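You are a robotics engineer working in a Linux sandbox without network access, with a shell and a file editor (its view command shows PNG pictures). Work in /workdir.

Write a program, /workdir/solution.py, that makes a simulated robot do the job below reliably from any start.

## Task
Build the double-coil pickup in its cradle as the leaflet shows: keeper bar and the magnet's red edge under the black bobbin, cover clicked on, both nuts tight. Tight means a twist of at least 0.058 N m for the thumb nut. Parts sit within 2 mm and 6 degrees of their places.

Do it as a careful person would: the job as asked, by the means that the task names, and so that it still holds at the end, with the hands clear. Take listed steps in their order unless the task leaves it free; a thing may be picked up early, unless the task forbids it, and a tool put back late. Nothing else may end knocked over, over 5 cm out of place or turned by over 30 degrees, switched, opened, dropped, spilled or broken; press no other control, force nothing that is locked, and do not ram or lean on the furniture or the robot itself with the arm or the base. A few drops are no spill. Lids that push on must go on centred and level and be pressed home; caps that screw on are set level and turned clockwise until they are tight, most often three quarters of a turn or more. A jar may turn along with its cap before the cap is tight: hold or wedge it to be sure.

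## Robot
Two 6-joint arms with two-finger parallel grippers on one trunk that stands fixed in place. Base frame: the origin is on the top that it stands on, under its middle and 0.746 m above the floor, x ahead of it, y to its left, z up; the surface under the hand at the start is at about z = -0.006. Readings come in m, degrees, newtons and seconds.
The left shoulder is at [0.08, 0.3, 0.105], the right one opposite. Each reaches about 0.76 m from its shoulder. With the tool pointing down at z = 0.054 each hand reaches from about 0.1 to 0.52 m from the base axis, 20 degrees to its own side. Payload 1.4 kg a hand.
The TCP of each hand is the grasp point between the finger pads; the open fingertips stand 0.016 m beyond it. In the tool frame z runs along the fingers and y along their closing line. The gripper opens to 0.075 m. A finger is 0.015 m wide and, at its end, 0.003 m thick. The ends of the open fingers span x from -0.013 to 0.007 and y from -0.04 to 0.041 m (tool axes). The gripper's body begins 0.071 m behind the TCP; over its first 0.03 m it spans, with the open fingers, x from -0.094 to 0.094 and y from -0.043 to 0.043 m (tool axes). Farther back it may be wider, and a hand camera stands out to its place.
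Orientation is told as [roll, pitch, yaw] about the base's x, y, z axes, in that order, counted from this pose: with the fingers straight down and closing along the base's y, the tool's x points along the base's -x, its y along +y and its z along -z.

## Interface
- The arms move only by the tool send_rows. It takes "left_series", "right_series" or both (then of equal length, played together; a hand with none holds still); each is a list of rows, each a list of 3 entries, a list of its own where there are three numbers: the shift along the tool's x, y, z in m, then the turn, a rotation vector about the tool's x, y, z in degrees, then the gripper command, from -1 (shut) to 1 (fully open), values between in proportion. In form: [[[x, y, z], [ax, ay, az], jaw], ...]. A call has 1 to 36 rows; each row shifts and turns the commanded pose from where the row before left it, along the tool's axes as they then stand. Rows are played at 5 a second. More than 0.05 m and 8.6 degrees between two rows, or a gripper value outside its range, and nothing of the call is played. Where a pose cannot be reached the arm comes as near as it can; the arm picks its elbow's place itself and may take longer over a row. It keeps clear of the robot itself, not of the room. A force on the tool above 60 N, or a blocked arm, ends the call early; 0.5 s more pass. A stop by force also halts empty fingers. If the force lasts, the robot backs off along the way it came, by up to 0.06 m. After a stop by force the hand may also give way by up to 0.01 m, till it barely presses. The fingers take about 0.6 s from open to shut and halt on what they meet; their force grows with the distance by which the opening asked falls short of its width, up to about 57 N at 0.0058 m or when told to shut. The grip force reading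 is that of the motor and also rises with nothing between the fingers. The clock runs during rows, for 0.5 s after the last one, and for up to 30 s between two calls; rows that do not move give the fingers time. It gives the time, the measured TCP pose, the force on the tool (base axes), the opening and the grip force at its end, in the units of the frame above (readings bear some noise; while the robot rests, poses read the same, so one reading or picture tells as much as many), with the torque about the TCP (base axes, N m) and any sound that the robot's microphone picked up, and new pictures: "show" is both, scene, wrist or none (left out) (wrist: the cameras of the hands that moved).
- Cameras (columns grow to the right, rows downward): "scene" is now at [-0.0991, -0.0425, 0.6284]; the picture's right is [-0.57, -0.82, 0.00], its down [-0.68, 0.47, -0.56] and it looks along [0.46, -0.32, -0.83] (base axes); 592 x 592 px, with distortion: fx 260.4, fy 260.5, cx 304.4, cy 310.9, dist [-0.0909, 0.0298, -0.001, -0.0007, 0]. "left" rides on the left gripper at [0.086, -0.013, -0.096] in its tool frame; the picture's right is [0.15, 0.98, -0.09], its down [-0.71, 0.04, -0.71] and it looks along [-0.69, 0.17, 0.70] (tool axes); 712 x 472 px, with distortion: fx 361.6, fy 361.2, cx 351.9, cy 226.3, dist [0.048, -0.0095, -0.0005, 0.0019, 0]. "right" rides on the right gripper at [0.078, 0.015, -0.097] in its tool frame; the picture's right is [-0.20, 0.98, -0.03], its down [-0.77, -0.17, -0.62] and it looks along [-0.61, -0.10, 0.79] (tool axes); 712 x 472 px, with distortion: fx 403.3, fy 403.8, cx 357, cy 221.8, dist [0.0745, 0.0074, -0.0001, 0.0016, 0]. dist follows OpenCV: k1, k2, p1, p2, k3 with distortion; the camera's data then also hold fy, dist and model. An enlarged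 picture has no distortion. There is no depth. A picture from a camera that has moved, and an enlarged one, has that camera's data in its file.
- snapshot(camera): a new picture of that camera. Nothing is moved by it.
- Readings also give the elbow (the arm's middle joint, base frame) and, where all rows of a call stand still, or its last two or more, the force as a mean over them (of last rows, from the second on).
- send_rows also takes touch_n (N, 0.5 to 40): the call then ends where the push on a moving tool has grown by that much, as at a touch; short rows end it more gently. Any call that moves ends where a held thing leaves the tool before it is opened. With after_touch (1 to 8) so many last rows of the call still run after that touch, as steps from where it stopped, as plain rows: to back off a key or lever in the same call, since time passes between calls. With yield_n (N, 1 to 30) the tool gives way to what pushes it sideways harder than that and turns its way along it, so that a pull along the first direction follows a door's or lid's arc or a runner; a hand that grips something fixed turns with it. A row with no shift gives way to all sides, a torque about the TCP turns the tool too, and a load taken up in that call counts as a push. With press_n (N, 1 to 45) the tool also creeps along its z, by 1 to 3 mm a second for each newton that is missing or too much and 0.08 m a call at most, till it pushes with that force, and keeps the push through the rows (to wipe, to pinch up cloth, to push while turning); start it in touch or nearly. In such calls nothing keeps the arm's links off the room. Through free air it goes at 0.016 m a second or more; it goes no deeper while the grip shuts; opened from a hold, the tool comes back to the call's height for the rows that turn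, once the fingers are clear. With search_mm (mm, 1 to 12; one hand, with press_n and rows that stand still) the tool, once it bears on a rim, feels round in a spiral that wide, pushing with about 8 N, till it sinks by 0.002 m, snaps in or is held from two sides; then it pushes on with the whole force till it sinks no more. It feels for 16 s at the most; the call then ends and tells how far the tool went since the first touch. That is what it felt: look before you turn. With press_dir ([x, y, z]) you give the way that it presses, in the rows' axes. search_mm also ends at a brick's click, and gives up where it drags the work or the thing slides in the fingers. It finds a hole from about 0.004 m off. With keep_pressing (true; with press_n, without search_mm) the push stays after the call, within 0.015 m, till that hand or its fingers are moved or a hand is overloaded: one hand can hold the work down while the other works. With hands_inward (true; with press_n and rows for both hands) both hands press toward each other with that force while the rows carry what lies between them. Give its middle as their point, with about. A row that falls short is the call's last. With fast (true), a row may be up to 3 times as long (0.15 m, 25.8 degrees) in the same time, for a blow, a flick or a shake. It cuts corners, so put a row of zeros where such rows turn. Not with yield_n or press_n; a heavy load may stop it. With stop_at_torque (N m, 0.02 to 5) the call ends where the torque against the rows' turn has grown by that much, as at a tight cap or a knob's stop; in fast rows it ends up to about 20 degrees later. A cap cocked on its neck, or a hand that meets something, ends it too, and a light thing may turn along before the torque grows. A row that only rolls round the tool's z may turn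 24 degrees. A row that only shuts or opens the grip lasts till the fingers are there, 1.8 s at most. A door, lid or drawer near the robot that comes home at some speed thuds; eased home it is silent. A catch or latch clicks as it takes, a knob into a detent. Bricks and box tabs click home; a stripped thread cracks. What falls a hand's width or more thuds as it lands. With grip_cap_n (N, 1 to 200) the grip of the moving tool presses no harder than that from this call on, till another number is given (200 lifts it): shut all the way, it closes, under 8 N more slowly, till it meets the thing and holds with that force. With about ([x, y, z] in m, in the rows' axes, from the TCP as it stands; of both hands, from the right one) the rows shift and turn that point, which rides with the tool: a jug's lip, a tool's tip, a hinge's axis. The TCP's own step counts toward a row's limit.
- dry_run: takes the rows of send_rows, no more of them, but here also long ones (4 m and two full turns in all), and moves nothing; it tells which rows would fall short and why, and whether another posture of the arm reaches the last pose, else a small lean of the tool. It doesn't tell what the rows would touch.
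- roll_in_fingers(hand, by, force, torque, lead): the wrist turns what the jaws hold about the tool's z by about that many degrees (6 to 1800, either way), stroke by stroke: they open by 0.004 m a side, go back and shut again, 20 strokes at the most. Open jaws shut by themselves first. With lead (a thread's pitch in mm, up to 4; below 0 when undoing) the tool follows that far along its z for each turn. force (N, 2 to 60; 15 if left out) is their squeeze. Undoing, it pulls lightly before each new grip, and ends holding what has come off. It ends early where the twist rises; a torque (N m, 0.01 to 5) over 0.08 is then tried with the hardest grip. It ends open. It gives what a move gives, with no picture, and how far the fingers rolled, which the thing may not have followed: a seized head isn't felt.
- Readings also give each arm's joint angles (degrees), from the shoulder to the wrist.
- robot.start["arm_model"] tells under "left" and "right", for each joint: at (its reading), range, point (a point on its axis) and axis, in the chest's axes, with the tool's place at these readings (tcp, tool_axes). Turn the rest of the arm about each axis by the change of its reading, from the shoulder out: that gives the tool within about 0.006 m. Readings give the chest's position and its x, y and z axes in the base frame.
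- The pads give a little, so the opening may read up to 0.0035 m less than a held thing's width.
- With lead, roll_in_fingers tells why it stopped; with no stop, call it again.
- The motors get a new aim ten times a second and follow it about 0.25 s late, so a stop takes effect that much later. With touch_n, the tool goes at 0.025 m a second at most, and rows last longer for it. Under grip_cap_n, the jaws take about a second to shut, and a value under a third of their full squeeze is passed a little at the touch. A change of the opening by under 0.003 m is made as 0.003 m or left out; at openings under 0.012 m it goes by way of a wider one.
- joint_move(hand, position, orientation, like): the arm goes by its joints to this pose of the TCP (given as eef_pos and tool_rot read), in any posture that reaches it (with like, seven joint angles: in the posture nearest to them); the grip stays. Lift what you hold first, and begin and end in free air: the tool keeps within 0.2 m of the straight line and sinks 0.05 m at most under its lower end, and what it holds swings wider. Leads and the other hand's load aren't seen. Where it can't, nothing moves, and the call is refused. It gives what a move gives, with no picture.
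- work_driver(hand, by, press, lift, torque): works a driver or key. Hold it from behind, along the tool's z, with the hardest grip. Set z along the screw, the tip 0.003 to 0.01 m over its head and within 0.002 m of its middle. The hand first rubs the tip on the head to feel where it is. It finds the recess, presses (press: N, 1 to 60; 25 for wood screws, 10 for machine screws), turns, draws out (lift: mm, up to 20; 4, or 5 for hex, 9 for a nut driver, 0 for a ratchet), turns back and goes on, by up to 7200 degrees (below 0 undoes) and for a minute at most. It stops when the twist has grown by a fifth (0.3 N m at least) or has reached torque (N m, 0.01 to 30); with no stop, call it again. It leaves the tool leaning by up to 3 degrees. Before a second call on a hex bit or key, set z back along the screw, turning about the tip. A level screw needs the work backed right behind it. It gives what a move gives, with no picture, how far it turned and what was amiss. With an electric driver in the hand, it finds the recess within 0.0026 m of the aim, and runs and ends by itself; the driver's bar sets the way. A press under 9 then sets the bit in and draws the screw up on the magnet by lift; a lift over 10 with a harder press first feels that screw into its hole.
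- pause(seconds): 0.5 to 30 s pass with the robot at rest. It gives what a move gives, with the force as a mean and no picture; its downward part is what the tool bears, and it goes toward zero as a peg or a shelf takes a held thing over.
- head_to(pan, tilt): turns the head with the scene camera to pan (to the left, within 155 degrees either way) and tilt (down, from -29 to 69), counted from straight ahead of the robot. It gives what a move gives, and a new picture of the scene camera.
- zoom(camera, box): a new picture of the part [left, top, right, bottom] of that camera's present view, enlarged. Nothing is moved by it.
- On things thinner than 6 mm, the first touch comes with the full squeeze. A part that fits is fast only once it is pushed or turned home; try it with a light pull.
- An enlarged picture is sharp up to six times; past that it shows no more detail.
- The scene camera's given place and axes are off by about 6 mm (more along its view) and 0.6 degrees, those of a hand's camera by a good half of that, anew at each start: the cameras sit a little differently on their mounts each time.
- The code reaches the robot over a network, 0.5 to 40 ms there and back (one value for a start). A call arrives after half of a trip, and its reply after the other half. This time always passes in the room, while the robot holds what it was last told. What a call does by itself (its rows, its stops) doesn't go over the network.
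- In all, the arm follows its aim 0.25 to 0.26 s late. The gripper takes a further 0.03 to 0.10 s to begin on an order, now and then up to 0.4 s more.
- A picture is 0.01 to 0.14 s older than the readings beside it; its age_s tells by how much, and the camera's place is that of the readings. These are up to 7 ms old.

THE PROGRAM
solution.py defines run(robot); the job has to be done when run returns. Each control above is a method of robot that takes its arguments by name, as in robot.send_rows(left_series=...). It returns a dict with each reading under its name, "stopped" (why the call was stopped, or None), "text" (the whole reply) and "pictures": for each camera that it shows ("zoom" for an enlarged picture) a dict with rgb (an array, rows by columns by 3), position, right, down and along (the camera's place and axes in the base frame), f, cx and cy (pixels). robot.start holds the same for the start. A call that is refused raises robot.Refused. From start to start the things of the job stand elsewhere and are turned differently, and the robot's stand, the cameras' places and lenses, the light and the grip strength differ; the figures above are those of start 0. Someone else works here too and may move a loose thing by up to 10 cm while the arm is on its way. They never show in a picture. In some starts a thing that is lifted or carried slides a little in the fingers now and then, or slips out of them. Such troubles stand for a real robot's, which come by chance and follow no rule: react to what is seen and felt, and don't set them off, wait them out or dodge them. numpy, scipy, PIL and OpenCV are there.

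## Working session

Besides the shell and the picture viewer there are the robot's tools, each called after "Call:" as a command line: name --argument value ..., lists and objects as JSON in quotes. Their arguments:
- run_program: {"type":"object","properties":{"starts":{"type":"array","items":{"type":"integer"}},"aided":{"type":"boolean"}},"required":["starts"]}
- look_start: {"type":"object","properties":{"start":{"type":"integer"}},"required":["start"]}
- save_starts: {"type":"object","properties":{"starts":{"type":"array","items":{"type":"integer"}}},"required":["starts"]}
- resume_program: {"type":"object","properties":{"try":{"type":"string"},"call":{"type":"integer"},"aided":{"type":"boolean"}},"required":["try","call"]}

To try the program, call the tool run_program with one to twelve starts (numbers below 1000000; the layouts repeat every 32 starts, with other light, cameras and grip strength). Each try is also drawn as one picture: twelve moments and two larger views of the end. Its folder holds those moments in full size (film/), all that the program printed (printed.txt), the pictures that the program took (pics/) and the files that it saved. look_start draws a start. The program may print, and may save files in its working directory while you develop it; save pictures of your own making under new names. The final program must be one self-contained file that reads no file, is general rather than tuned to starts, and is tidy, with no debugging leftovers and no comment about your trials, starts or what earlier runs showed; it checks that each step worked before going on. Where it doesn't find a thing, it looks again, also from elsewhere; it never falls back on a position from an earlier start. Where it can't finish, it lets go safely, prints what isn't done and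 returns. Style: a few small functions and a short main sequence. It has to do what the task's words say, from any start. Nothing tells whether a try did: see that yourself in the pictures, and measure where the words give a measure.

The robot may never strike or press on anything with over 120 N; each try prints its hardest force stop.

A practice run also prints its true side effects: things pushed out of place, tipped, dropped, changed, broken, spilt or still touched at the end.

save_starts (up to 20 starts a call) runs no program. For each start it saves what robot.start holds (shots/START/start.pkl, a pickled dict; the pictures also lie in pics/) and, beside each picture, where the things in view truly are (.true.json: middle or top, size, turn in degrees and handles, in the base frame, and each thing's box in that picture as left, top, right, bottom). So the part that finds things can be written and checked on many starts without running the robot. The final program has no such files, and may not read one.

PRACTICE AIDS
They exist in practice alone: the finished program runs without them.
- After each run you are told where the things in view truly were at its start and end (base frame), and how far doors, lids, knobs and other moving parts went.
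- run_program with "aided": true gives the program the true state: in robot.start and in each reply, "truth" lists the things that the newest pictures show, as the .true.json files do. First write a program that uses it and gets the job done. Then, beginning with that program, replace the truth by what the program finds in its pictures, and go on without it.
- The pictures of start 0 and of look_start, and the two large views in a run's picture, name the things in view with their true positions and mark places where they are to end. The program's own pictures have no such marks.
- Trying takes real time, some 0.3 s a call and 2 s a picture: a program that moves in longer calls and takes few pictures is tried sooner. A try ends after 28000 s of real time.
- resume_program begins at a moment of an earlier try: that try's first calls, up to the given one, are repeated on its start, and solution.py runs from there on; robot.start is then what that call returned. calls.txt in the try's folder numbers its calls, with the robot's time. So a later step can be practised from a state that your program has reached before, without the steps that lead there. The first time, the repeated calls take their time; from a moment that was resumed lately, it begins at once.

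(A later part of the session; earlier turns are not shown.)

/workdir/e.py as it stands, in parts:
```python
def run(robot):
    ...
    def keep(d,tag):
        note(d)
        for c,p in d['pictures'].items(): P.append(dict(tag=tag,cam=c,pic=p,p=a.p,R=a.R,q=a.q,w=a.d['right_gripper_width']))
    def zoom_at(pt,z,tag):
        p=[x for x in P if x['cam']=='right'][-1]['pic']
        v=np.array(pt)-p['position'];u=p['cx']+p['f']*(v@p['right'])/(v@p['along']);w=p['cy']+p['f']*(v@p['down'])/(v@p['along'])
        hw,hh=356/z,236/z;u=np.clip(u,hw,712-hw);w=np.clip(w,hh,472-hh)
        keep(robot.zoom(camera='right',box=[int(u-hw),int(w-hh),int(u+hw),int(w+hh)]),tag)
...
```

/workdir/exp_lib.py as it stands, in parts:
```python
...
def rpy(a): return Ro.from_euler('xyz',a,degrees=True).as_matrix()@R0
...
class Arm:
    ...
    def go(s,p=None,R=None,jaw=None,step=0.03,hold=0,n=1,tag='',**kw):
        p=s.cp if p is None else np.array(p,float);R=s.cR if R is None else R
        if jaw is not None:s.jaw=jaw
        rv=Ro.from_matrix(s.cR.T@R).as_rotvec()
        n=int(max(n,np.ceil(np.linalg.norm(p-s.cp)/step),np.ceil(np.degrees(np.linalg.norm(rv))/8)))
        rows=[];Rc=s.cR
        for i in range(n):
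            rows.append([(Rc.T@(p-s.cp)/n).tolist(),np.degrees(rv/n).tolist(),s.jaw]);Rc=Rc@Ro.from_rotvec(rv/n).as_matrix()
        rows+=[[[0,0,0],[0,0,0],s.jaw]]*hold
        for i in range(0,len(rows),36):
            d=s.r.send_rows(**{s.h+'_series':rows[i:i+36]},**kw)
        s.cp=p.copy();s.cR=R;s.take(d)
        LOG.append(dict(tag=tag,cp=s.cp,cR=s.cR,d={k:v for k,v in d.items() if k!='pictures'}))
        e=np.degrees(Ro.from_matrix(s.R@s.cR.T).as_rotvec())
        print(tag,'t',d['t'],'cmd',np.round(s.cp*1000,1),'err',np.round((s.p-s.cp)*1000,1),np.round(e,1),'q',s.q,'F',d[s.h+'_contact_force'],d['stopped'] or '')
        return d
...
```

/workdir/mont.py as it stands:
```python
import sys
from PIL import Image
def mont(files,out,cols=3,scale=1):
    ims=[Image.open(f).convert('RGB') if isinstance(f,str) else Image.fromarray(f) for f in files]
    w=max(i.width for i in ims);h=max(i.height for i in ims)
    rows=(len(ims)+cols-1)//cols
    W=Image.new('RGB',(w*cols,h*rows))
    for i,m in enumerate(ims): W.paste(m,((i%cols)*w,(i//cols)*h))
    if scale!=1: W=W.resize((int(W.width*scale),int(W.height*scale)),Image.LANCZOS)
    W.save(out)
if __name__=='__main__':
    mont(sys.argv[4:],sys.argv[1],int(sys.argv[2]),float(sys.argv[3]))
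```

View /workdir/tmp/a.png

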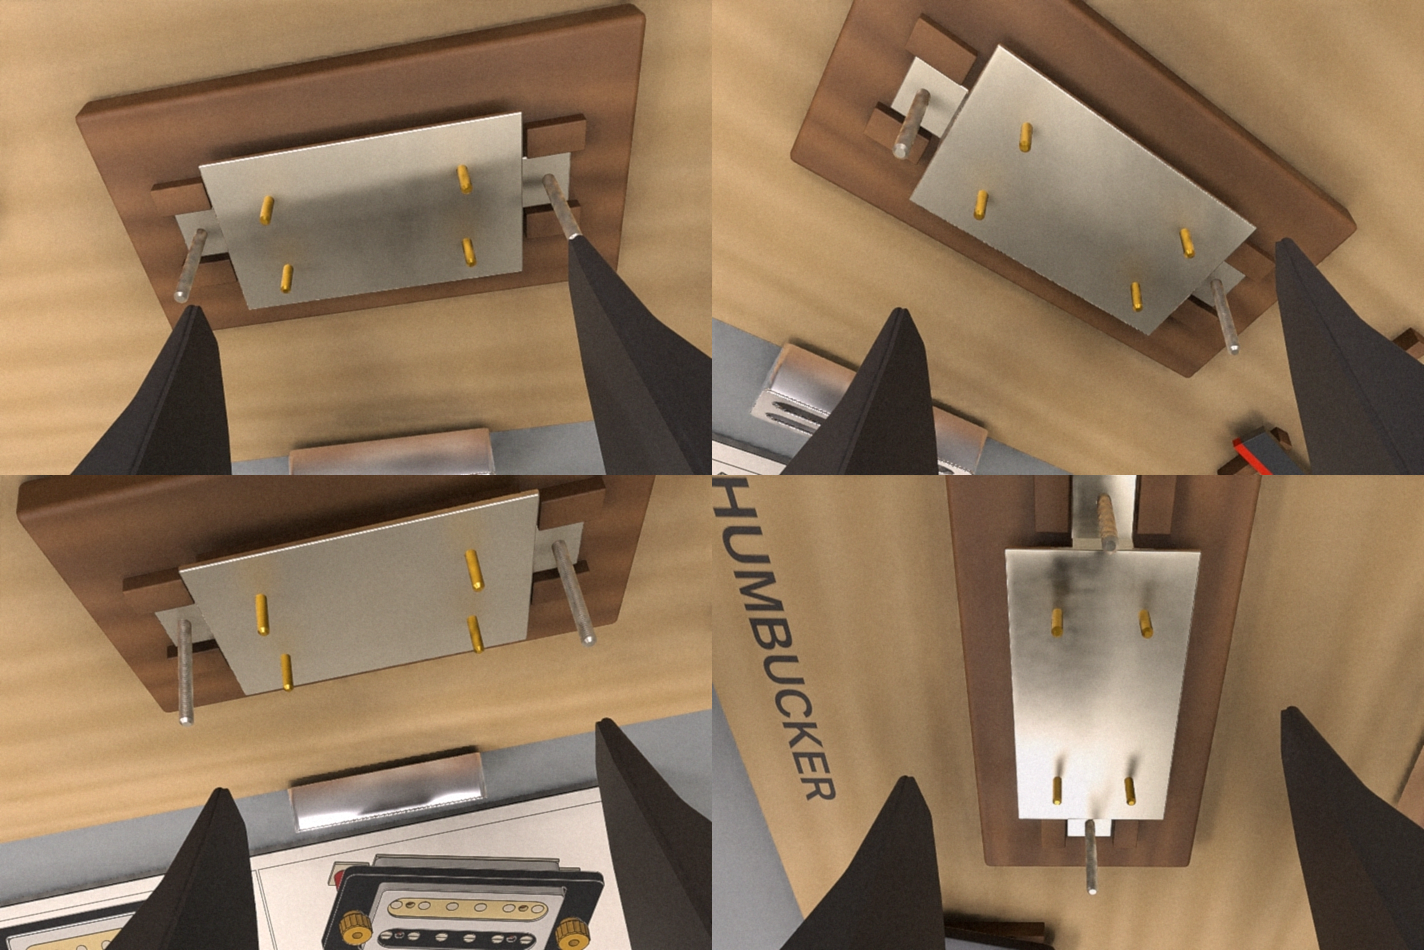

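View /workdir/tmp/b.png

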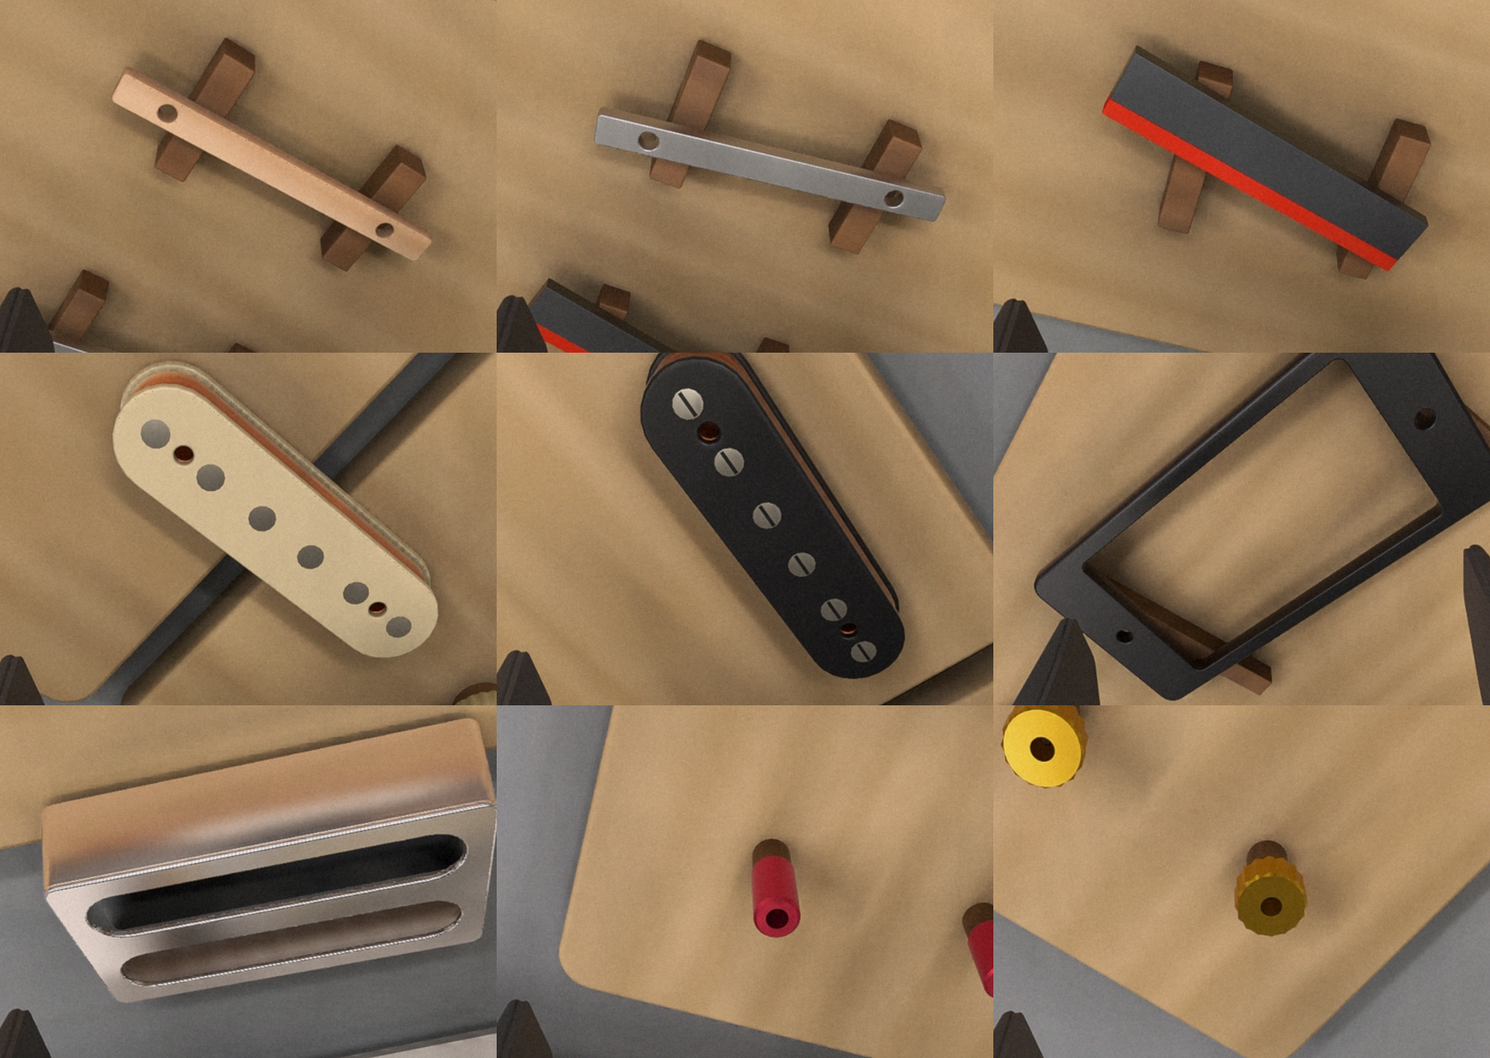

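```bash
mkdir -p /workdir/src && cd /workdir
cat > src/a_geometry.py <<'EOF'
"""Builds the double-coil pickup in its cradle. Lengths are in mm, angles in degrees.

Every thing is known by a model of its edges. Fitting the models to the pictures tells where the
parts lie, how they sit in the fingers and where the hand truly is over the cradle.
"""
import cv2
import numpy as np
from scipy.optimize import least_squares
from scipy.spatial.transform import Rotation


# ---------------------------------------------------------------- poses

def pose(place=(0, 0, 0), axes=np.eye(3)):
    T = np.eye(4)
    T[:3, :3], T[:3, 3] = axes, place
    return T


def shift(x=0.0, y=0.0, z=0.0):
    return pose((x, y, z))


def turn(x=0.0, y=0.0, z=0.0):
    return pose(axes=cv2.Rodrigues(np.radians([x, y, z]))[0])


def offset(six):
    """The pose made of a shift and a rotation vector."""
    return shift(*six[:3]) @ turn(*six[3:])


def six_of(T):
    return np.r_[T[:3, 3], Rotation.from_matrix(T[:3, :3]).as_rotvec(degrees=True)]


def inv(T):
    return pose(-T[:3, :3].T @ T[:3, 3], T[:3, :3].T)


def carry(T, points):
    return np.asarray(points) @ T[:3, :3].T + T[:3, 3]


def gap(A, B):
    """Shift and turn that lead from pose A to pose B, in the axes that both are given in."""
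    return np.r_[B[:3, 3] - A[:3, 3], six_of(B @ inv(A))[3:]]


def moved(T, six):
    """Pose T shifted, and turned about its own origin, in the axes that it is given in."""
    return pose(T[:3, 3] + six[:3], turn(*six[3:])[:3, :3] @ T[:3, :3])


def norm(v):
    return np.linalg.norm(v, axis=-1)


def wrap(angle, period=360):
    return (angle + period / 2) % period - period / 2


def yaw_of(T):
    return np.degrees(np.arctan2(T[1, 0], T[0, 0]))


def tilt_of(T):
    return np.degrees(np.arccos(np.clip(T[2, 2], -1, 1)))


EOF
cat > src/b_shapes.py <<'EOF'
# ---------------------------------------------------------------- edge models

class Prism:
    """An upright prism over a rectangle with round corners; without height, a mark on a face."""

    def __init__(self, length, width, radius, low, high, x=0.0, y=0.0, rims=(0, 1)):
        self.low, self.high, self.rims = low, high, rims
        self.middle, self.radius = np.array([x, y]), radius
        self.core = np.array([length / 2 - radius, width / 2 - radius])
        angles = np.radians(np.add.outer([0, 90, 180, 270], np.linspace(0.01, 89.99, 9))).ravel()
        self.outward = np.c_[np.cos(angles), np.sin(angles)]
        self.outline = self.middle + np.sign(self.outward) * self.core + radius * self.outward

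    def rim(self, top, spacing):
        """Rows of point, direction and the two adjoining faces' normals along one rim."""
        loop = np.vstack([self.outline, self.outline[:1]])
        normals = np.vstack([self.outward, self.outward[:1]])
        run = np.r_[0, np.cumsum(norm(np.diff(loop, axis=0)))]
        count = max(10, int(run[-1] / spacing))
        at = (np.arange(count) + 0.5) * run[-1] / count
        x, y, nx, ny = (np.interp(at, run, column) for column in np.c_[loop, normals].T)
        zero, z, up = 0 * x, self.high if top else self.low, 1 if top else -1
        side = float(self.high > self.low)
        return np.c_[x, y, zero + z, -ny, nx, zero, zero, zero, zero + up, nx * side, ny * side, zero]

    def flanks(self, eye, spacing):
        """Rows of point and direction along the two upright lines that bound it for an eye."""
        toward, rays = self.middle - eye[:2], self.outline - eye[:2]
        bearing = np.arctan2(rays @ [-toward[1], toward[0]], rays @ toward)
        count = int((self.high - self.low) / spacing) if np.ptp(bearing) < 3 else 0
        heights = self.low + (np.arange(count) + 0.5) * (self.high - self.low) / max(count, 1)
        ends = self.outline[[bearing.argmin(), bearing.argmax()]]
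        return np.array([[*xy, z, 0, 0, 1] for xy in ends for z in heights]).reshape(-1, 6)

    def planes(self):
        angles = np.radians(np.arange(0, 360, 22.5 if self.radius > 1 else 90))
        n = np.c_[np.cos(angles), np.sin(angles)]
        sides = np.c_[n, 0 * angles, n @ self.middle + np.abs(n) @ self.core + self.radius]
        return np.vstack([sides, [0, 0, 1, self.high], [0, 0, -1, -self.low]])


def rod(diameter, low, high, x=0.0, y=0.0, rims=(0, 1)):
    return Prism(diameter, diameter, diameter / 2, low, high, x, y, rims)


def spot(diameter, z, x=0.0, y=0.0, top=1):
    return rod(diameter, z, z, x, y, rims=(top,))


def hidden_by(planes, points, eye, margin):
    """Which points a convex body, grown by a margin, hides from an eye."""
    outside = points @ planes[:, :3].T - planes[:, 3] - margin
    rate = (eye - points) @ planes[:, :3].T + 1e-12
    cross = -outside / rate
    enter = np.where(rate < 0, cross, 0).max(axis=1)
    leave = np.where(rate > 0, cross, 1).min(axis=1)
    return np.maximum(enter, 0) < np.minimum(leave, 1)


class Shape:
    """Prisms and marks that make up one thing."""

    def __init__(self, prisms, spacing=1.5):
        self.spacing = spacing
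        self.solids = [p for p in prisms if p.high > p.low]
        self.bodies = [p.planes() for p in self.solids]
        self.rims = np.vstack([p.rim(top, spacing) for p in prisms for top in p.rims])

    def hides(self, points, eye, margin):
        return np.any([hidden_by(body, points, eye, margin) for body in self.bodies], axis=0)

    def edges(self, eye):
        """Points and directions of the edges that an eye sees, all in the thing's own frame."""
        rays = eye - self.rims[:, :3]
        facing = (np.sum(rays * self.rims[:, 6:9], 1) > 0) | (np.sum(rays * self.rims[:, 9:], 1) > 0)
        rows = np.vstack([self.rims[facing, :6]] + [p.flanks(eye, self.spacing * 0.6) for p in self.solids])
        rows = rows[~self.hides(rows[:, :3], eye, -0.25)]
        return rows[:, :3], rows[:, 3:]


EOF
cat > src/c_vision.py <<'EOF'
# ---------------------------------------------------------------- pictures

def sample(image, pixels):
    flat = np.asarray(pixels, np.float32).reshape(-1, 2)
    padded = np.zeros((-(-len(flat) // 1024) * 1024, 2), np.float32)
    padded[:len(flat)] = flat
    values = cv2.remap(image, padded.reshape(-1, 1024, 2), None, cv2.INTER_LINEAR)
    return values.reshape(len(padded), -1)[:len(flat)].reshape(*np.shape(pixels)[:-1], -1)


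class View:
    """A picture without distortion, its camera's pose, and what is known to stand in its way."""

    def __init__(self, picture):
        self.focal = np.array([picture["f"], picture.get("fy", picture["f"])])
        self.centre = np.array([picture["cx"], picture["cy"]])
        self.rgb = np.ascontiguousarray(picture["rgb"])
        self.size = np.array(self.rgb.shape[1::-1])
        if picture.get("dist") is not None:
            K = np.array([[self.focal[0], 0, self.centre[0]], [0, self.focal[1], self.centre[1]], [0, 0, 1]])
            maps = cv2.initUndistortRectifyMap(K, np.array(picture["dist"]), None, K, self.size, cv2.CV_32FC1)
            self.rgb = cv2.remap(self.rgb, *maps, cv2.INTER_CUBIC, borderMode=cv2.BORDER_REPLICATE)
        axes = Rotation.from_matrix(np.c_[picture["right"], picture["down"], picture["along"]]).as_matrix()
        self.camera = pose(np.array(picture["position"]) * 1000, axes)
        self.blockers = []
        self.lab = cv2.cvtColor(cv2.GaussianBlur(self.rgb.astype(np.float32) / 255, (0, 0), 0.7), cv2.COLOR_RGB2Lab)
        gx, gy = (cv2.Scharr(self.lab, -1, dx, 1 - dx) / 32 for dx in (1, 0))
        xx, xy, yy = (np.sum(a * b, axis=2) for a, b in ((gx, gx), (gx, gy), (gy, gy)))
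        floor = 1.2 ** 2 + 0.5 * cv2.GaussianBlur(xx + yy, (0, 0), 2)
        self.fields = {0: np.dstack([xx - yy, 2 * xy]) / (xx + yy + floor)[..., None]}

    def field(self, blur):
        """Edge strength as a vector at twice the angle of the edge's normal, spread by a blur."""
        if blur not in self.fields:
            self.fields[blur] = cv2.GaussianBlur(self.fields[0], (0, 0), blur) * np.float32(np.hypot(1, 0.7 * blur))
        return self.fields[blur]

    def project(self, points):
        seen = carry(inv(self.camera), points)
        return seen[..., :2] / np.maximum(seen[..., 2:], 1) * self.focal + self.centre

    def sees(self, points):
        pixels = self.project(points)
        free = np.all((pixels > 4) & (pixels < self.size - 5), axis=-1)
        for shape, T, margin in self.blockers:
            back = inv(T)
            free &= ~shape.hides(carry(back, points), carry(back, self.camera[:3, 3]), margin)
        return free

    def edges(self, shape, T):
        points, directions = shape.edges(carry(inv(T), self.camera[:3, 3]))
        free = self.sees(carry(T, points))
        return points[free], directions[free]

    def trace(self, points, directions):
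        """Pixels and unit normals of edges given in the camera's reference frame."""
        pixels = self.project(points)
        along = self.project(points + 0.1 * directions) - pixels
        return pixels, along[..., ::-1] * [-1, 1] / (norm(along)[..., None] + 1e-9)

    def match(self, points, directions, blur):
        """How well each edge point lies on a like edge of the picture, from -1 to 1."""
        pixels, n = self.trace(points, directions)
        field = sample(self.field(blur), pixels)
        return field[..., 0] * (n[..., 0] ** 2 - n[..., 1] ** 2) + field[..., 1] * 2 * n[..., 0] * n[..., 1]

    def crossings(self, pixels, normals, reach):
        """Where the picture's edges cross each normal: distances and strengths."""
        steps = np.arange(-reach - 1, reach + 1.01, 0.5)
        line = pixels[:, None] + steps[:, None] * normals[:, None]
        beside = normals[:, None, ::-1] * [-1, 1]
        colours = np.mean([sample(self.lab, line + k * beside) for k in (-1.2, 0, 1.2)], axis=0)
        slope = norm(colours[:, 2:] - colours[:, :-2])
        before, here, after = slope[:, :-2], slope[:, 1:-1], slope[:, 2:]
        peak = (here > before) & (here >= after) & (here > 0.9)
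        where = steps[2:-2] + 0.25 * (after - before) / np.maximum(2 * here - before - after, 1e-6)
        return np.where(peak, where, 99), np.where(peak, here, 0)


def explore(view, shape, T, spread, rounds=(6, 4, 3, 2, 1.5, 1), tries=400):
    """The best pose near T, found by drawing poses from a cloud that shrinks onto the best ones."""
    random = np.random.default_rng(0)
    mean, cover = np.zeros(6), np.diag(np.square(spread, dtype=float))
    for blur in rounds:
        points, directions = view.edges(shape, T @ offset(mean))
        if len(points) < 8:
            break
        few = random.permutation(len(points))[:160]
        draws = np.vstack([mean, random.multivariate_normal(mean, cover, tries)])
        axes = T[:3, :3] @ Rotation.from_rotvec(draws[:, 3:], degrees=True).as_matrix()
        axes = axes.transpose(0, 2, 1)
        score = view.match(points[few] @ axes + carry(T, draws[:, None, :3]), directions[few] @ axes, blur).mean(1)
        best = draws[np.argsort(0.002 * np.sum((draws / spread) ** 2, 1) - score)[:tries // 20]]
        mean = best[:3].mean(0)
        cover = 0.1 * cover + (best - mean).T @ (best - mean) / len(best)
    return T @ offset(mean)


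class Fit:
    """A pose with the share of the model's visible edges that the picture bears out."""

    def __init__(self, T, share=0.0, count=0, doubt=np.full(6, np.inf)):
        self.T, self.share, self.count, self.doubt = T, share, count, doubt


def refine(view, shape, T, spread, expected=None, reaches=(4, 3, 2, 2)):
    """Least squares on the distances to the picture's edges, held to the expected pose by a spread."""
    expected = T if expected is None else expected
    stiffness = np.diag(1 / np.square(spread, dtype=float))
    for reach in reaches:
        points, directions = view.edges(shape, T)
        if len(points) < 8:
            return Fit(T)
        pixels, normals = view.trace(carry(T, points), directions @ T[:3, :3].T)
        where, strength = view.crossings(pixels, normals, reach)
        J = np.stack([np.sum((view.project(carry(T @ offset(step), points)) - pixels) * normals, 1) / 0.01
                      for step in np.eye(6) * 0.01], axis=1)
        away, step, rows = six_of(inv(expected) @ T), np.zeros(6), np.arange(len(points))
        for width in np.array([0.8, 0.5, 0.35, 0.3]) * reach:
            miss = where - (J @ step)[:, None]
            trust = strength / (strength + 3) / (1 + (miss / width) ** 2) ** 2
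            pick = trust.argmax(1)
            weighted = J.T * trust[rows, pick]
            step = np.linalg.solve(weighted @ J + stiffness, weighted @ where[rows, pick] - stiffness @ away)
        T = T @ offset(step)
    near = np.abs(miss[rows, pick]) < 0.9
    alike = view.match(carry(T, points), directions @ T[:3, :3].T, 0) > 0.15
    return Fit(T, np.mean(near & alike), len(points), np.sqrt(np.diag(np.linalg.inv(weighted @ J + stiffness))))


EOF
cat > dev.py <<'EOF'
import glob,pickle,time,sys,json
for _f in sorted(glob.glob('/workdir/src/*.py')):
    exec(compile(open(_f).read(),_f,'exec'))
from mont import mont
np.set_printoptions(suppress=True,linewidth=200,precision=2)
def draw(view,items,scale=1,crop=None):
    im=cv2.resize(view.rgb,None,fx=scale,fy=scale,interpolation=cv2.INTER_CUBIC)
    allp=[]
    for k,(shape,T) in enumerate(items):
        P,D=view.edges(shape,T)
        if not len(P): continue
        m=view.match(carry(T,P),D@T[:3,:3].T,0)
        px=(view.project(carry(T,P))+.5)*scale-.5;allp.append(px)
        for p,g in zip(px,m):
            cv2.circle(im,(int(round(p[0]*16)),int(round(p[1]*16))),12,(0,255,0) if g>.15 else (255,0,255),-1,cv2.LINE_AA,4)
    if crop and allp:
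        a=np.vstack(allp);c=((a.min(0)+a.max(0))/2).astype(int);w,h=crop
        x=int(np.clip(c[0]-w//2,0,max(0,im.shape[1]-w)));y=int(np.clip(c[1]-h//2,0,max(0,im.shape[0]-h)))
        im=im[y:y+h,x:x+w]
    return np.ascontiguousarray(im)
def label(im,t):
    im=np.ascontiguousarray(im);cv2.putText(im,t,(3,14),0,.5,(0,0,0),3);cv2.putText(im,t,(3,14),0,.5,(255,255,0),1);return im
def bundle(make,par,free,views,Ts,its=6,reach=3,verbose=True):
    """fit model parameters and one pose per view"""
    from scipy.spatial import cKDTree
    for it in range(its):
        sh=make(par);shs=[]
        for k in free:
            q=dict(par);q[k]+=0.002;shs.append(make(q))
        H=np.eye(len(free))*.3;g=np.zeros(len(free));keep=[];res=[]
        for i,v in enumerate(views):
            Ts[i]=T=refine(v,sh,Ts[i],[30]*6,reaches=(reach,)).T
            eye=carry(inv(T),v.camera[:3,3]);P,D=v.edges(sh,T)
            px,n=v.trace(carry(T,P),D@T[:3,:3].T)
            where,st=v.crossings(px,n,reach);tr=st/(st+3)/(1+(where/(.5*reach))**2)**2;pk=tr.argmax(1);r=where[np.arange(len(P)),pk];w=tr.max(1)
            J=np.stack([np.sum((v.project(carry(T@offset(s),P))-px)*n,1)/.01 for s in np.eye(6)*.01],1)
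            Jp=[]
            for s2 in shs:
                P2,_=s2.edges(eye);d,j=cKDTree(P2).query(P)
                Jp.append(np.clip(np.where(d<1,np.sum((v.project(carry(T,P2[j]))-px)*n,1)/.002,0),-30,30))
            Jp=np.array(Jp).T
            A=(J.T*w)@J+np.eye(6)*1e-3;B=(J.T*w)@Jp
            H+=(Jp.T*w)@Jp-B.T@np.linalg.solve(A,B);g+=(Jp.T*w)@r-B.T@np.linalg.solve(A,(J.T*w)@r)
            keep.append((A,B,(J.T*w)@r));res.append(np.mean(np.abs(r)<.7))
        dx=np.linalg.solve(H,g)
        for k,d in zip(free,dx):par[k]+=d
        for i,(A,B,b) in enumerate(keep):Ts[i]=Ts[i]@offset(np.linalg.solve(A,b-B@dx))
    if verbose: print({k:round(float(v),2) for k,v in par.items()},np.round(res,2))
    return par,Ts
EOF
cat > m1.py <<'EOF'
from dev import *
D=pickle.load(open('runs/006_start9/data.pkl','rb'))
Z=[p for p in D['P'] if p['cam']=='zoom']
# hand-picked points in four zooms -> first estimate of the geometry
def pts(g):
    cl,cw,pl,pw,pz,px,py,ph,sx,sh=g
    return dict(c1=(-cl,-cw,0),c2=(cl,-cw,0),c3=(cl,cw,0),c4=(-cl,cw,0),p1=(-pl,-pw,pz),p2=(pl,-pw,pz),p3=(pl,pw,pz),p4=(-pl,pw,pz),
      n1=(-px,-py,ph),n2=(px,-py,ph),n3=(px,py,ph),n4=(-px,py,ph),s1=(-sx,0,sh),s2=(sx,0,sh))
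obs={0:dict(c2=(76,118),c1=(646,14),p2=(200,165),p1=(522,113),p4=(521,270),p3=(248,309),n2=(265,219),n1=(466,188),n4=(471,261),n3=(286,289),s2=(181,297),s1=(574,235)),
1:dict(c3=(78,158),c1=(646,228),c4=(477,378),p2=(287,45),p1=(544,229),p4=(437,335),p3=(198,201),n2=(313,147),n3=(268,214),n1=(477,253),n4=(425,307),s2=(190,150),s1=(521,349)),
8:dict(c2=(17,42),c3=(165,238),p2=(180,96),p1=(540,19),p4=(526,164),p3=(245,219),n2=(263,156),n1=(478,109),n4=(478,174),n3=(287,213),s2=(186,246),s1=(589,165)),
10:dict(p1=(294,75),p4=(488,76),p3=(453,344),p2=(306,344),c2=(273,391),c3=(478,391),n1=(345,158),n4=(435,158),n2=(345,327),n3=(419,327),s1=(397,68),s2=(380,416))}
V={k:View(Z[k]['pic']) for k in obs}
T0=shift(261,-332,21)@turn(z=-99)
def f(x):
    P=pts(x[:10]);r=[(x[9]-29.8)*.1]
    for i,k in enumerate(obs):
        T=T0@offset(x[10+6*i:16+6*i]);r+=list(x[10+6*i:13+6*i]*.05)
        for n,p in obs[k].items(): r+=list(V[k].project(carry(T,P[n]))-p)
    return r
s=least_squares(f,np.r_[60,30,35,20,7,22,9,15,42,29,np.zeros(24)]);print(s.x[:10],np.std(s.fun));print(s.x[10:].reshape(-1,6))
EOF
python3 m1.py
```

```text
[63.71 32.6  36.34 20.44  9.38 22.73  9.59 18.52 44.01 29.68] 0.7446511950934677
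[[-2.95  0.49 -0.42 -0.01 -0.66 -2.53]
 [-2.06 -4.19  0.07 -0.54 -0.62 -2.37]
 [-4.27  0.64  0.29 -0.34  0.47 -2.64]
 [ 2.17  6.45  0.41 -0.58 -0.51 -2.53]]
```

```bash
cd /workdir && cat > m2.py <<'EOF'
from dev import *
def make(g):
    P=[Prism(g['cl'],g['cw'],g['cr'],-g['ch'],0),Prism(g['pl'],g['pw'],.3,g['pz']-1,g['pz'],rims=(1,)),Prism(95,g['fw'],.3,0,g['fz'],rims=(1,))]
    for a in (-1,1):
        P.append(rod(g['sd'],1,g['sh'],a*g['sx'],rims=(1,)))
        for b in (-1,1):
            P.append(rod(g['nd'],g['pz'],g['nh'],a*g['nx'],b*g['ny'],rims=(1,)))
            P.append(Prism(g['bl'],g['bw'],.2,0,g['bh'],a*g['bx'],b*g['by'],rims=(1,)))
    return Shape(P)
g=dict(cl=121,cw=62,cr=2,ch=10,pl=69,pw=38.8,pz=8.8,fw=12,fz=1,sd=2.8,sh=28.5,sx=41.8,nd=2.4,nh=17.8,nx=21.6,ny=9.1,bl=14,bw=7,bh=3,bx=43,by=10.2)
views=[];Ts=[];info=[]
for run,T0,s in (('006_start9',shift(261,-332,21)@turn(z=-99),1.027),('006_start3',shift(331,-304,16.5)@turn(z=-83),.97)):
    D=pickle.load(open(f'runs/{run}/data.pkl','rb'))
    for p in D['P']:
        if p['cam']=='zoom' and p['tag']=='cradle':
            v=View(p['pic']);T=T0.copy();T[:3,3]=v.camera[:3,3]+(T[:3,3]-v.camera[:3,3])/s
            t=time.time();T=explore(v,make(g),T,np.array([5,5,3,2,2,3]),rounds=(12,8,8,6,4,3,2,1.5,1));F=refine(v,make(g),T,[10]*6)
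            views.append(v);Ts.append(F.T);info.append((T0,s,p));print(round(F.share,2),end=' ')
print(time.time()-t)
g,Ts=bundle(make,g,list(g),views,Ts,reach=6,its=4)
g,Ts=bundle(make,g,list(g),views,Ts,reach=3,its=5)
for v,T,(T0,s,p) in zip(views,Ts,info):
    T=T.copy();T[:3,3]=v.camera[:3,3]+(T[:3,3]-v.camera[:3,3])*s
    tool=pose(p['p']*1000,p['R']);true=T0@inv(T)@tool
    print(p['q'][[0,1,3,4,5,6]].round(),'base',gap(tool,true).round(1),'tool',six_of(inv(tool)@true).round(1))
mont([draw(views[i],[(make(g),Ts[i])],1) for i in (0,1,8,10)],'tmp/a.png',2)
EOF
python3 m2.py
```

```text
0.58 0.62 0.8 0.84 0.81 0.74 0.71 0.66 0.65 0.75 0.83 0.81 0.57 0.65 0.66 0.7 0.74 0.71 0.72 0.75 0.77 0.6 0.72 0.79 0.76 0.6 0.15815949440002441
{'cl': 124.21, 'cw': 63.94, 'cr': 1.12, 'ch': 8.96, 'pl': 70.64, 'pw': 39.95, 'pz': 9.28, 'fw': 12.65, 'fz': 2.39, 'sd': 2.99, 'sh': 29.41, 'sx': 42.64, 'nd': 2.24, 'nh': 18.27, 'nx': 22.07, 'ny': 9.33, 'bl': 13.02, 'bw': 6.84, 'bh': 4.56, 'bx': 43.64, 'by': 10.48} [0.83 0.87 0.84 0.92 0.89 0.85 0.84 0.75 0.85 0.89 0.9  0.9  0.84 0.9  0.87 0.8  0.85 0.83 0.86 0.82 0.73 0.74 0.91 0.88 0.8  0.8 ]
{'cl': 124.19, 'cw': 63.97, 'cr': 1.17, 'ch': 8.42, 'pl': 70.66, 'pw': 39.97, 'pz': 9.25, 'fw': 12.68, 'fz': 2.35, 'sd': 3.01, 'sh': 29.36, 'sx': 42.64, 'nd': 2.28, 'nh': 18.22, 'nx': 22.08, 'ny': 9.33, 'bl': 12.77, 'bw': 6.82, 'bh': 4.6, 'bx': 43.69, 'by': 10.52} [0.86 0.9  0.86 0.93 0.88 0.86 0.86 0.8  0.88 0.89 0.92 0.91 0.86 0.9  0.89 0.81 0.88 0.85 0.87 0.81 0.72 0.77 0.9  0.88 0.8  0.85]
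[ -9.  -4. 119.  65.  90.   0.] base [-0.8 -3.5 -0.1  0.6 -0.4  2.6] tool [ 0.3 -3.6  0.2 -0.7 -0.3 -2.6]
[ -2.  -6. 122.  64.  90. -37.] base [ 3.8 -2.7 -0.8  0.6 -0.6  2.4] tool [-1.5 -4.5  0.8 -0.2 -0.8 -2.4]
[  3. -13. 127.  65.  90. -77.] base [ 5.5  2.  -0.9  0.5 -0.6  2.4] tool [-2.9 -5.1  1.   0.5 -0.6 -2.4]
[  3. -14. 115.  79.  90. -78.] base [ 5.1  2.4 -0.8  0.6 -0.6  2.5] tool [-3.2 -4.6  0.8  0.5 -0.7 -2.5]
[ -9. -13. 124.  72.  76. -90.] base [ 6.1  3.  -0.3  0.5 -1.4  2.6] tool [-3.7 -5.6  1.1  0.6 -0.6 -2.8]
[  4. -28. 136.  58.  91. -77.] base [ 5.1  2.2  0.6 -0.  -0.7  2.6] tool [-2.9 -4.7  0.7  0.6 -0.7 -2.5]
[  8.   3. 114.  75. 103. -28.] base [ 4.2 -1.6 -1.   1.1 -0.2  2.5] tool [-2.6 -3.8  0.7 -0.1 -1.1 -2.5]
[ -7.  17. 101.  87.  93.   2.] base [-0.4 -3.6 -1.6  1.4 -1.3  2.2] tool [-0.9 -3.5  1.6 -0.6 -1.2 -2.6]
[-13. -29. 136.  49.  85.  -3.] base [-0.9 -3.7 -0.5 -0.5 -0.3  2.7] tool [ 0.4 -3.8  0.1 -0.7 -0.2 -2.7]
[-16.  -7. 122.  64.  90.  37.] base [-5.  -1.3 -0.5  0.4 -0.8  2.7] tool [ 2.  -4.8  0.4 -0.9 -0.1 -2.7]
[-20. -11. 126.  65.  90.  68.] base [-6.9  2.4  0.2  0.6 -0.8  2.7] tool [ 2.6 -6.8 -0.3 -0.9  0.6 -2.7]
[-31. -16. 121.  71.  76.  58.] base [-7.2  2.2 -0.5  0.  -1.3  2.6] tool [ 2.4 -7.1 -0.3 -0.9  0.5 -2.8]
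[ -9.  -4. 120.  65.  90.   0.] base [-1.1 -4.4 -0.2  0.7 -0.5  2.4] tool [ 0.4 -4.5  0.2 -0.7 -0.4 -2.4]
[  0.  10. 105.  65.  90.  -6.] base [-2.1  3.5  5.2  0.9  2.2 -1.6] tool [ 1.6  3.7 -5.2 -1.1  2.   1.6]
[  6.   7. 109.  64.  90. -46.] base [-3.8 -1.2  4.2  0.6  2.3 -1.8] tool [ 3.3  2.3 -4.2 -2.1  0.9  1.8]
[  9.   1. 116.  63.  90. -88.] base [-4.3 -4.3  3.1  0.2  2.1 -1.8] tool [ 3.7  4.8 -3.1 -2.  -0.5  1.8]
[  9.  -1. 104.  76.  90. -88.] base [-4.2 -4.2  3.2  0.2  2.  -1.8] tool [ 3.7  4.7 -3.2 -1.9 -0.5  1.8]
[ -1.  -1. 114.  67.  75. -98.] base [-4.3 -2.8  2.9  0.5  2.3 -1.5] tool [ 1.5  4.5 -3.5 -1.7 -0.7  2. ]
[ 10. -13. 128.  50.  92. -88.] base [-5.2 -4.7 -0.4  0.5  2.2 -1.6] tool [ 4.   5.7 -0.9 -2.2 -0.3  1.7]
[ 13.  18.  97.  78. 102. -39.] base [-2.2  0.5  5.6  0.3  1.5 -1.7] tool [ 2.5  2.  -5.1 -1.8  0.7  1.2]
[  6.  28.  86.  88.  96. -20.] base [ 1.7  1.9  8.6  0.7  2.9 -1.7] tool [ 0.9  1.2 -8.9 -2.5  2.2  0.9]
[ -3. -15. 130.  39.  80. -27.] base [-5.2  2.2 -0.9  1.2  2.8 -1.1] tool [ 3.6  4.2 -1.2 -1.6  2.1  1.9]
[ -4.   7. 110.  60.  89.  15.] base [-0.8  4.7  4.9  1.2  1.9 -1.5] tool [ 2.   4.3 -4.9 -0.4  2.2  1.6]
[ -8.   5. 112.  60.  89.  45.] base [ 1.5  4.7  4.5  1.4  1.6 -1.4] tool [ 2.8  4.2 -4.4  0.5  2.   1.5]
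[-16.   0. 109.  66.  75.  38.] base [ 1.6  4.5  5.3  1.6  1.6 -1.5] tool [ 3.   5.1 -3.8  0.2  1.8  2. ]
[  3.   7. 110.  60.  89. -23.] base [-3.8  0.9  4.2  0.8  2.4 -1.8] tool [ 2.7  2.4 -4.4 -1.7  1.8  1.9]
```

View /workdir/tmp/a.png

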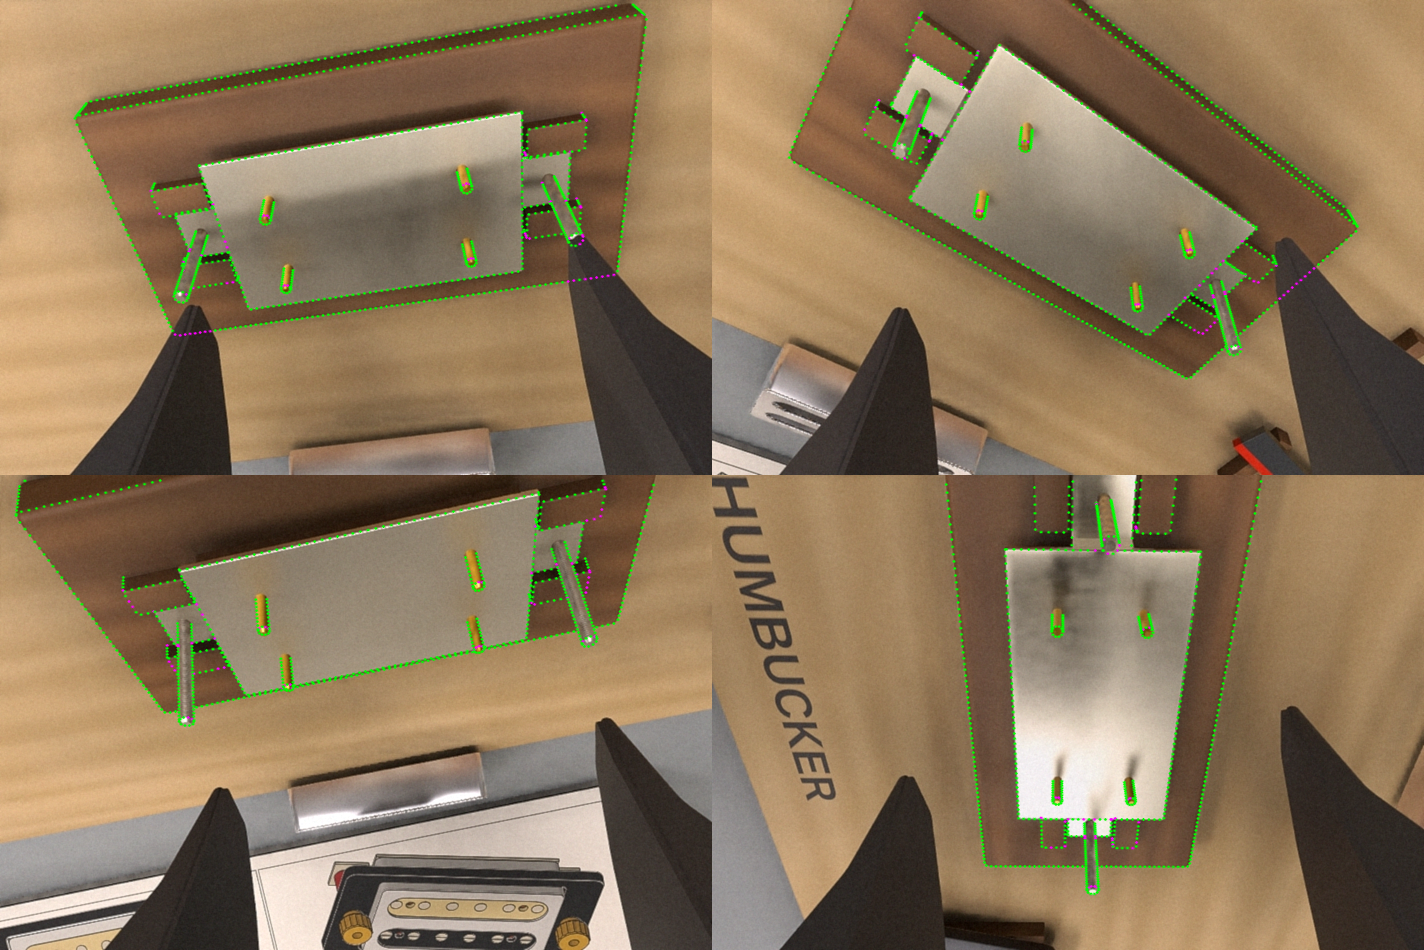

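```bash
cd /workdir && sed -i "s/        print(tag,'t',d\['t'\]/        print(file=open('moves.txt','a'),*(tag,'t',d['t']/; s/d\['stopped'\] or '')/d['stopped'] or ''))/" exp_lib.py && cat > e.py <<'EOF'
def run(robot):
    a=Arm(robot,'right');b=Arm(robot,'left');P=[]
    def keep(d,tag,who):
        for c,p in d['pictures'].items(): P.append(dict(tag=tag,cam=c,who=who.h,pic=p,p=who.p,R=who.R,q=who.q,w=who.d[who.h+'_gripper_width'],rp=a.p,rR=a.R,rw=a.d['right_gripper_width']))
    def zoom_at(who,pt,z,tag):
        p=[x for x in P if x['cam']==who.h][-1]['pic']
        v=np.array(pt)-p['position'];u=p['cx']+p['f']*(v@p['right'])/(v@p['along']);w=p['cy']+p['f']*(v@p['down'])/(v@p['along'])
        hw,hh=356/z,236/z;u=np.clip(u,hw,712-hw);w=np.clip(w,hh,472-hh)
        keep(robot.zoom(camera=who.h,box=[int(u-hw),int(w-hh),int(u+hw),int(w+hh)]),tag,who)
    b.go([0.33,0.2,0.14],rpy([0,-15,-20]))
    keep(b.go([0.25,0.03,0.15],rpy([0,-45,-55]),hold=2,show='wrist'),'x',b)
    a.go([0.33,-0.2,0.12],rpy([0,0,20]))
    for yaw in (-55,-25,5,35,65,95,125):
        a.go([0.33,-0.085,0.11],rpy([0,0,yaw]),jaw=-0.5,hold=3)
        zoom_at(b,a.p+[0,0,.012],4,'finger')
    keep(a.go([0.3,-0.2,0.11],rpy([0,0,20]),show='wrist'),'x',a)
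    keep(b.go([0.3,0.1,0.11],rpy([0,0,-30]),show='wrist'),'x',b)
    for h in (a,b):
      for j in (1,0.4,-0.2,-0.8,-1):
        h.go(jaw=j,hold=4);zoom_at(h,h.p+h.R[:,2]*.008,2.2,'jaw')
    pickle.dump(dict(P=P),open('data.pkl','wb'))
EOF
cat exp_lib.py e.py > solution.py
```

```text
(no output)
```

Call:
run_program --starts '[9]'

```text
start 9: the program ran to its end; ended at 42 s after 39 calls; force stops 0; side effects: none; picture: runs/007_start9/film.png
truly, at the start (base frame, m): maple spacer middle [0.221, -0.193, 0.02], turned 83.0 degrees; steel keeper bar middle [0.278, -0.201, 0.02], turned 89.0 degrees; bar magnet middle [0.331, -0.213, 0.02], turned -114.0 degrees; black bobbin middle [0.223, -0.086, 0.017], turned 76.0 degrees; cream bobbin middle [0.342, -0.052, 0.017], turned 81.0 degrees; mounting ring middle [0.191, -0.471, 0.021], turned -114.0 degrees; pickup cover middle [0.375, -0.359, 0.013], turned -99.0 degrees; alloy jig middle [0.355, 0.25, 0.021], turned -99.0 degrees; control plate work board middle [0.355, 0.25, 0.011], turned -99.0 degrees; green tone pot middle [0.323, 0.405, 0.034], turned -99.0 degrees; pickup base plate middle [0.261, -0.332, 0.036], turned -99.0 degrees; humbucker work board middle [0.261, -0.332, 0.012], turned -99.0 degrees; brass control plate middle [0.44, 0.448, 0.02], turned -99.0 degrees; double-coil pickup leaflet middle [0.51, -0.453, 0.12], turned -97.0 degrees; blue volume pot middle [0.332, 0.459, 0.034], turned -99.0 degrees; control plate leaflet middle [0.605, 0.21, 0.12], turned -99.0 degrees
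truly, at the end (base frame, m): maple spacer middle [0.221, -0.193, 0.02], turned 83.0 degrees; steel keeper bar middle [0.278, -0.201, 0.02], turned 89.0 degrees; bar magnet middle [0.331, -0.213, 0.02], turned -114.0 degrees; black bobbin middle [0.223, -0.086, 0.017], turned 76.0 degrees; cream bobbin middle [0.342, -0.052, 0.017], turned 81.0 degrees; mounting ring middle [0.191, -0.471, 0.021], turned -114.0 degrees; pickup cover middle [0.375, -0.359, 0.013], turned -99.0 degrees; large ring nut middle [0.285, 0.113, 0.022], turned -99.0 degrees; small black ring nut middle [0.276, 0.059, 0.022], turned -99.0 degrees; black dome knob middle [0.368, 0.068, 0.028], turned -99.0 degrees; small silver ring nut middle [0.268, 0.005, 0.022], turned -99.0 degrees; cream dome knob middle [0.359, 0.01, 0.028], turned -99.0 degrees; pickup base plate middle [0.261, -0.332, 0.036], turned -99.0 degrees; humbucker work board middle [0.261, -0.332, 0.012], turned -99.0 degrees; alloy jig middle [0.355, 0.25, 0.021], turned -99.0 degrees; control plate work board middle [0.355, 0.25, 0.011], turned -99.0 degrees
```

```bash
cd /workdir && python3 -c "
from dev import *
D=pickle.load(open(sorted(glob.glob('runs/*_start9/data.pkl'))[-1],'rb'))
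Z=[p for p in D['P'] if p['tag']=='finger'];J=[p for p in D['P'] if p['tag']=='jaw']
g=lambda a:(255*(a/255.)**.55).astype('uint8')
mont([g(Z[i]['pic']['rgb'][:,120:592]) for i in (0,1,3,4,6)]+[g(J[2]['pic']['rgb'][:,120:592])],'tmp/a.png',3)
print([p['w'] for p in J])
"
```

```text
[0.0749, 0.0529, 0.0299, 0.0076, 0.0, 0.0749, 0.0529, 0.0299, 0.0079, 0.0]
```

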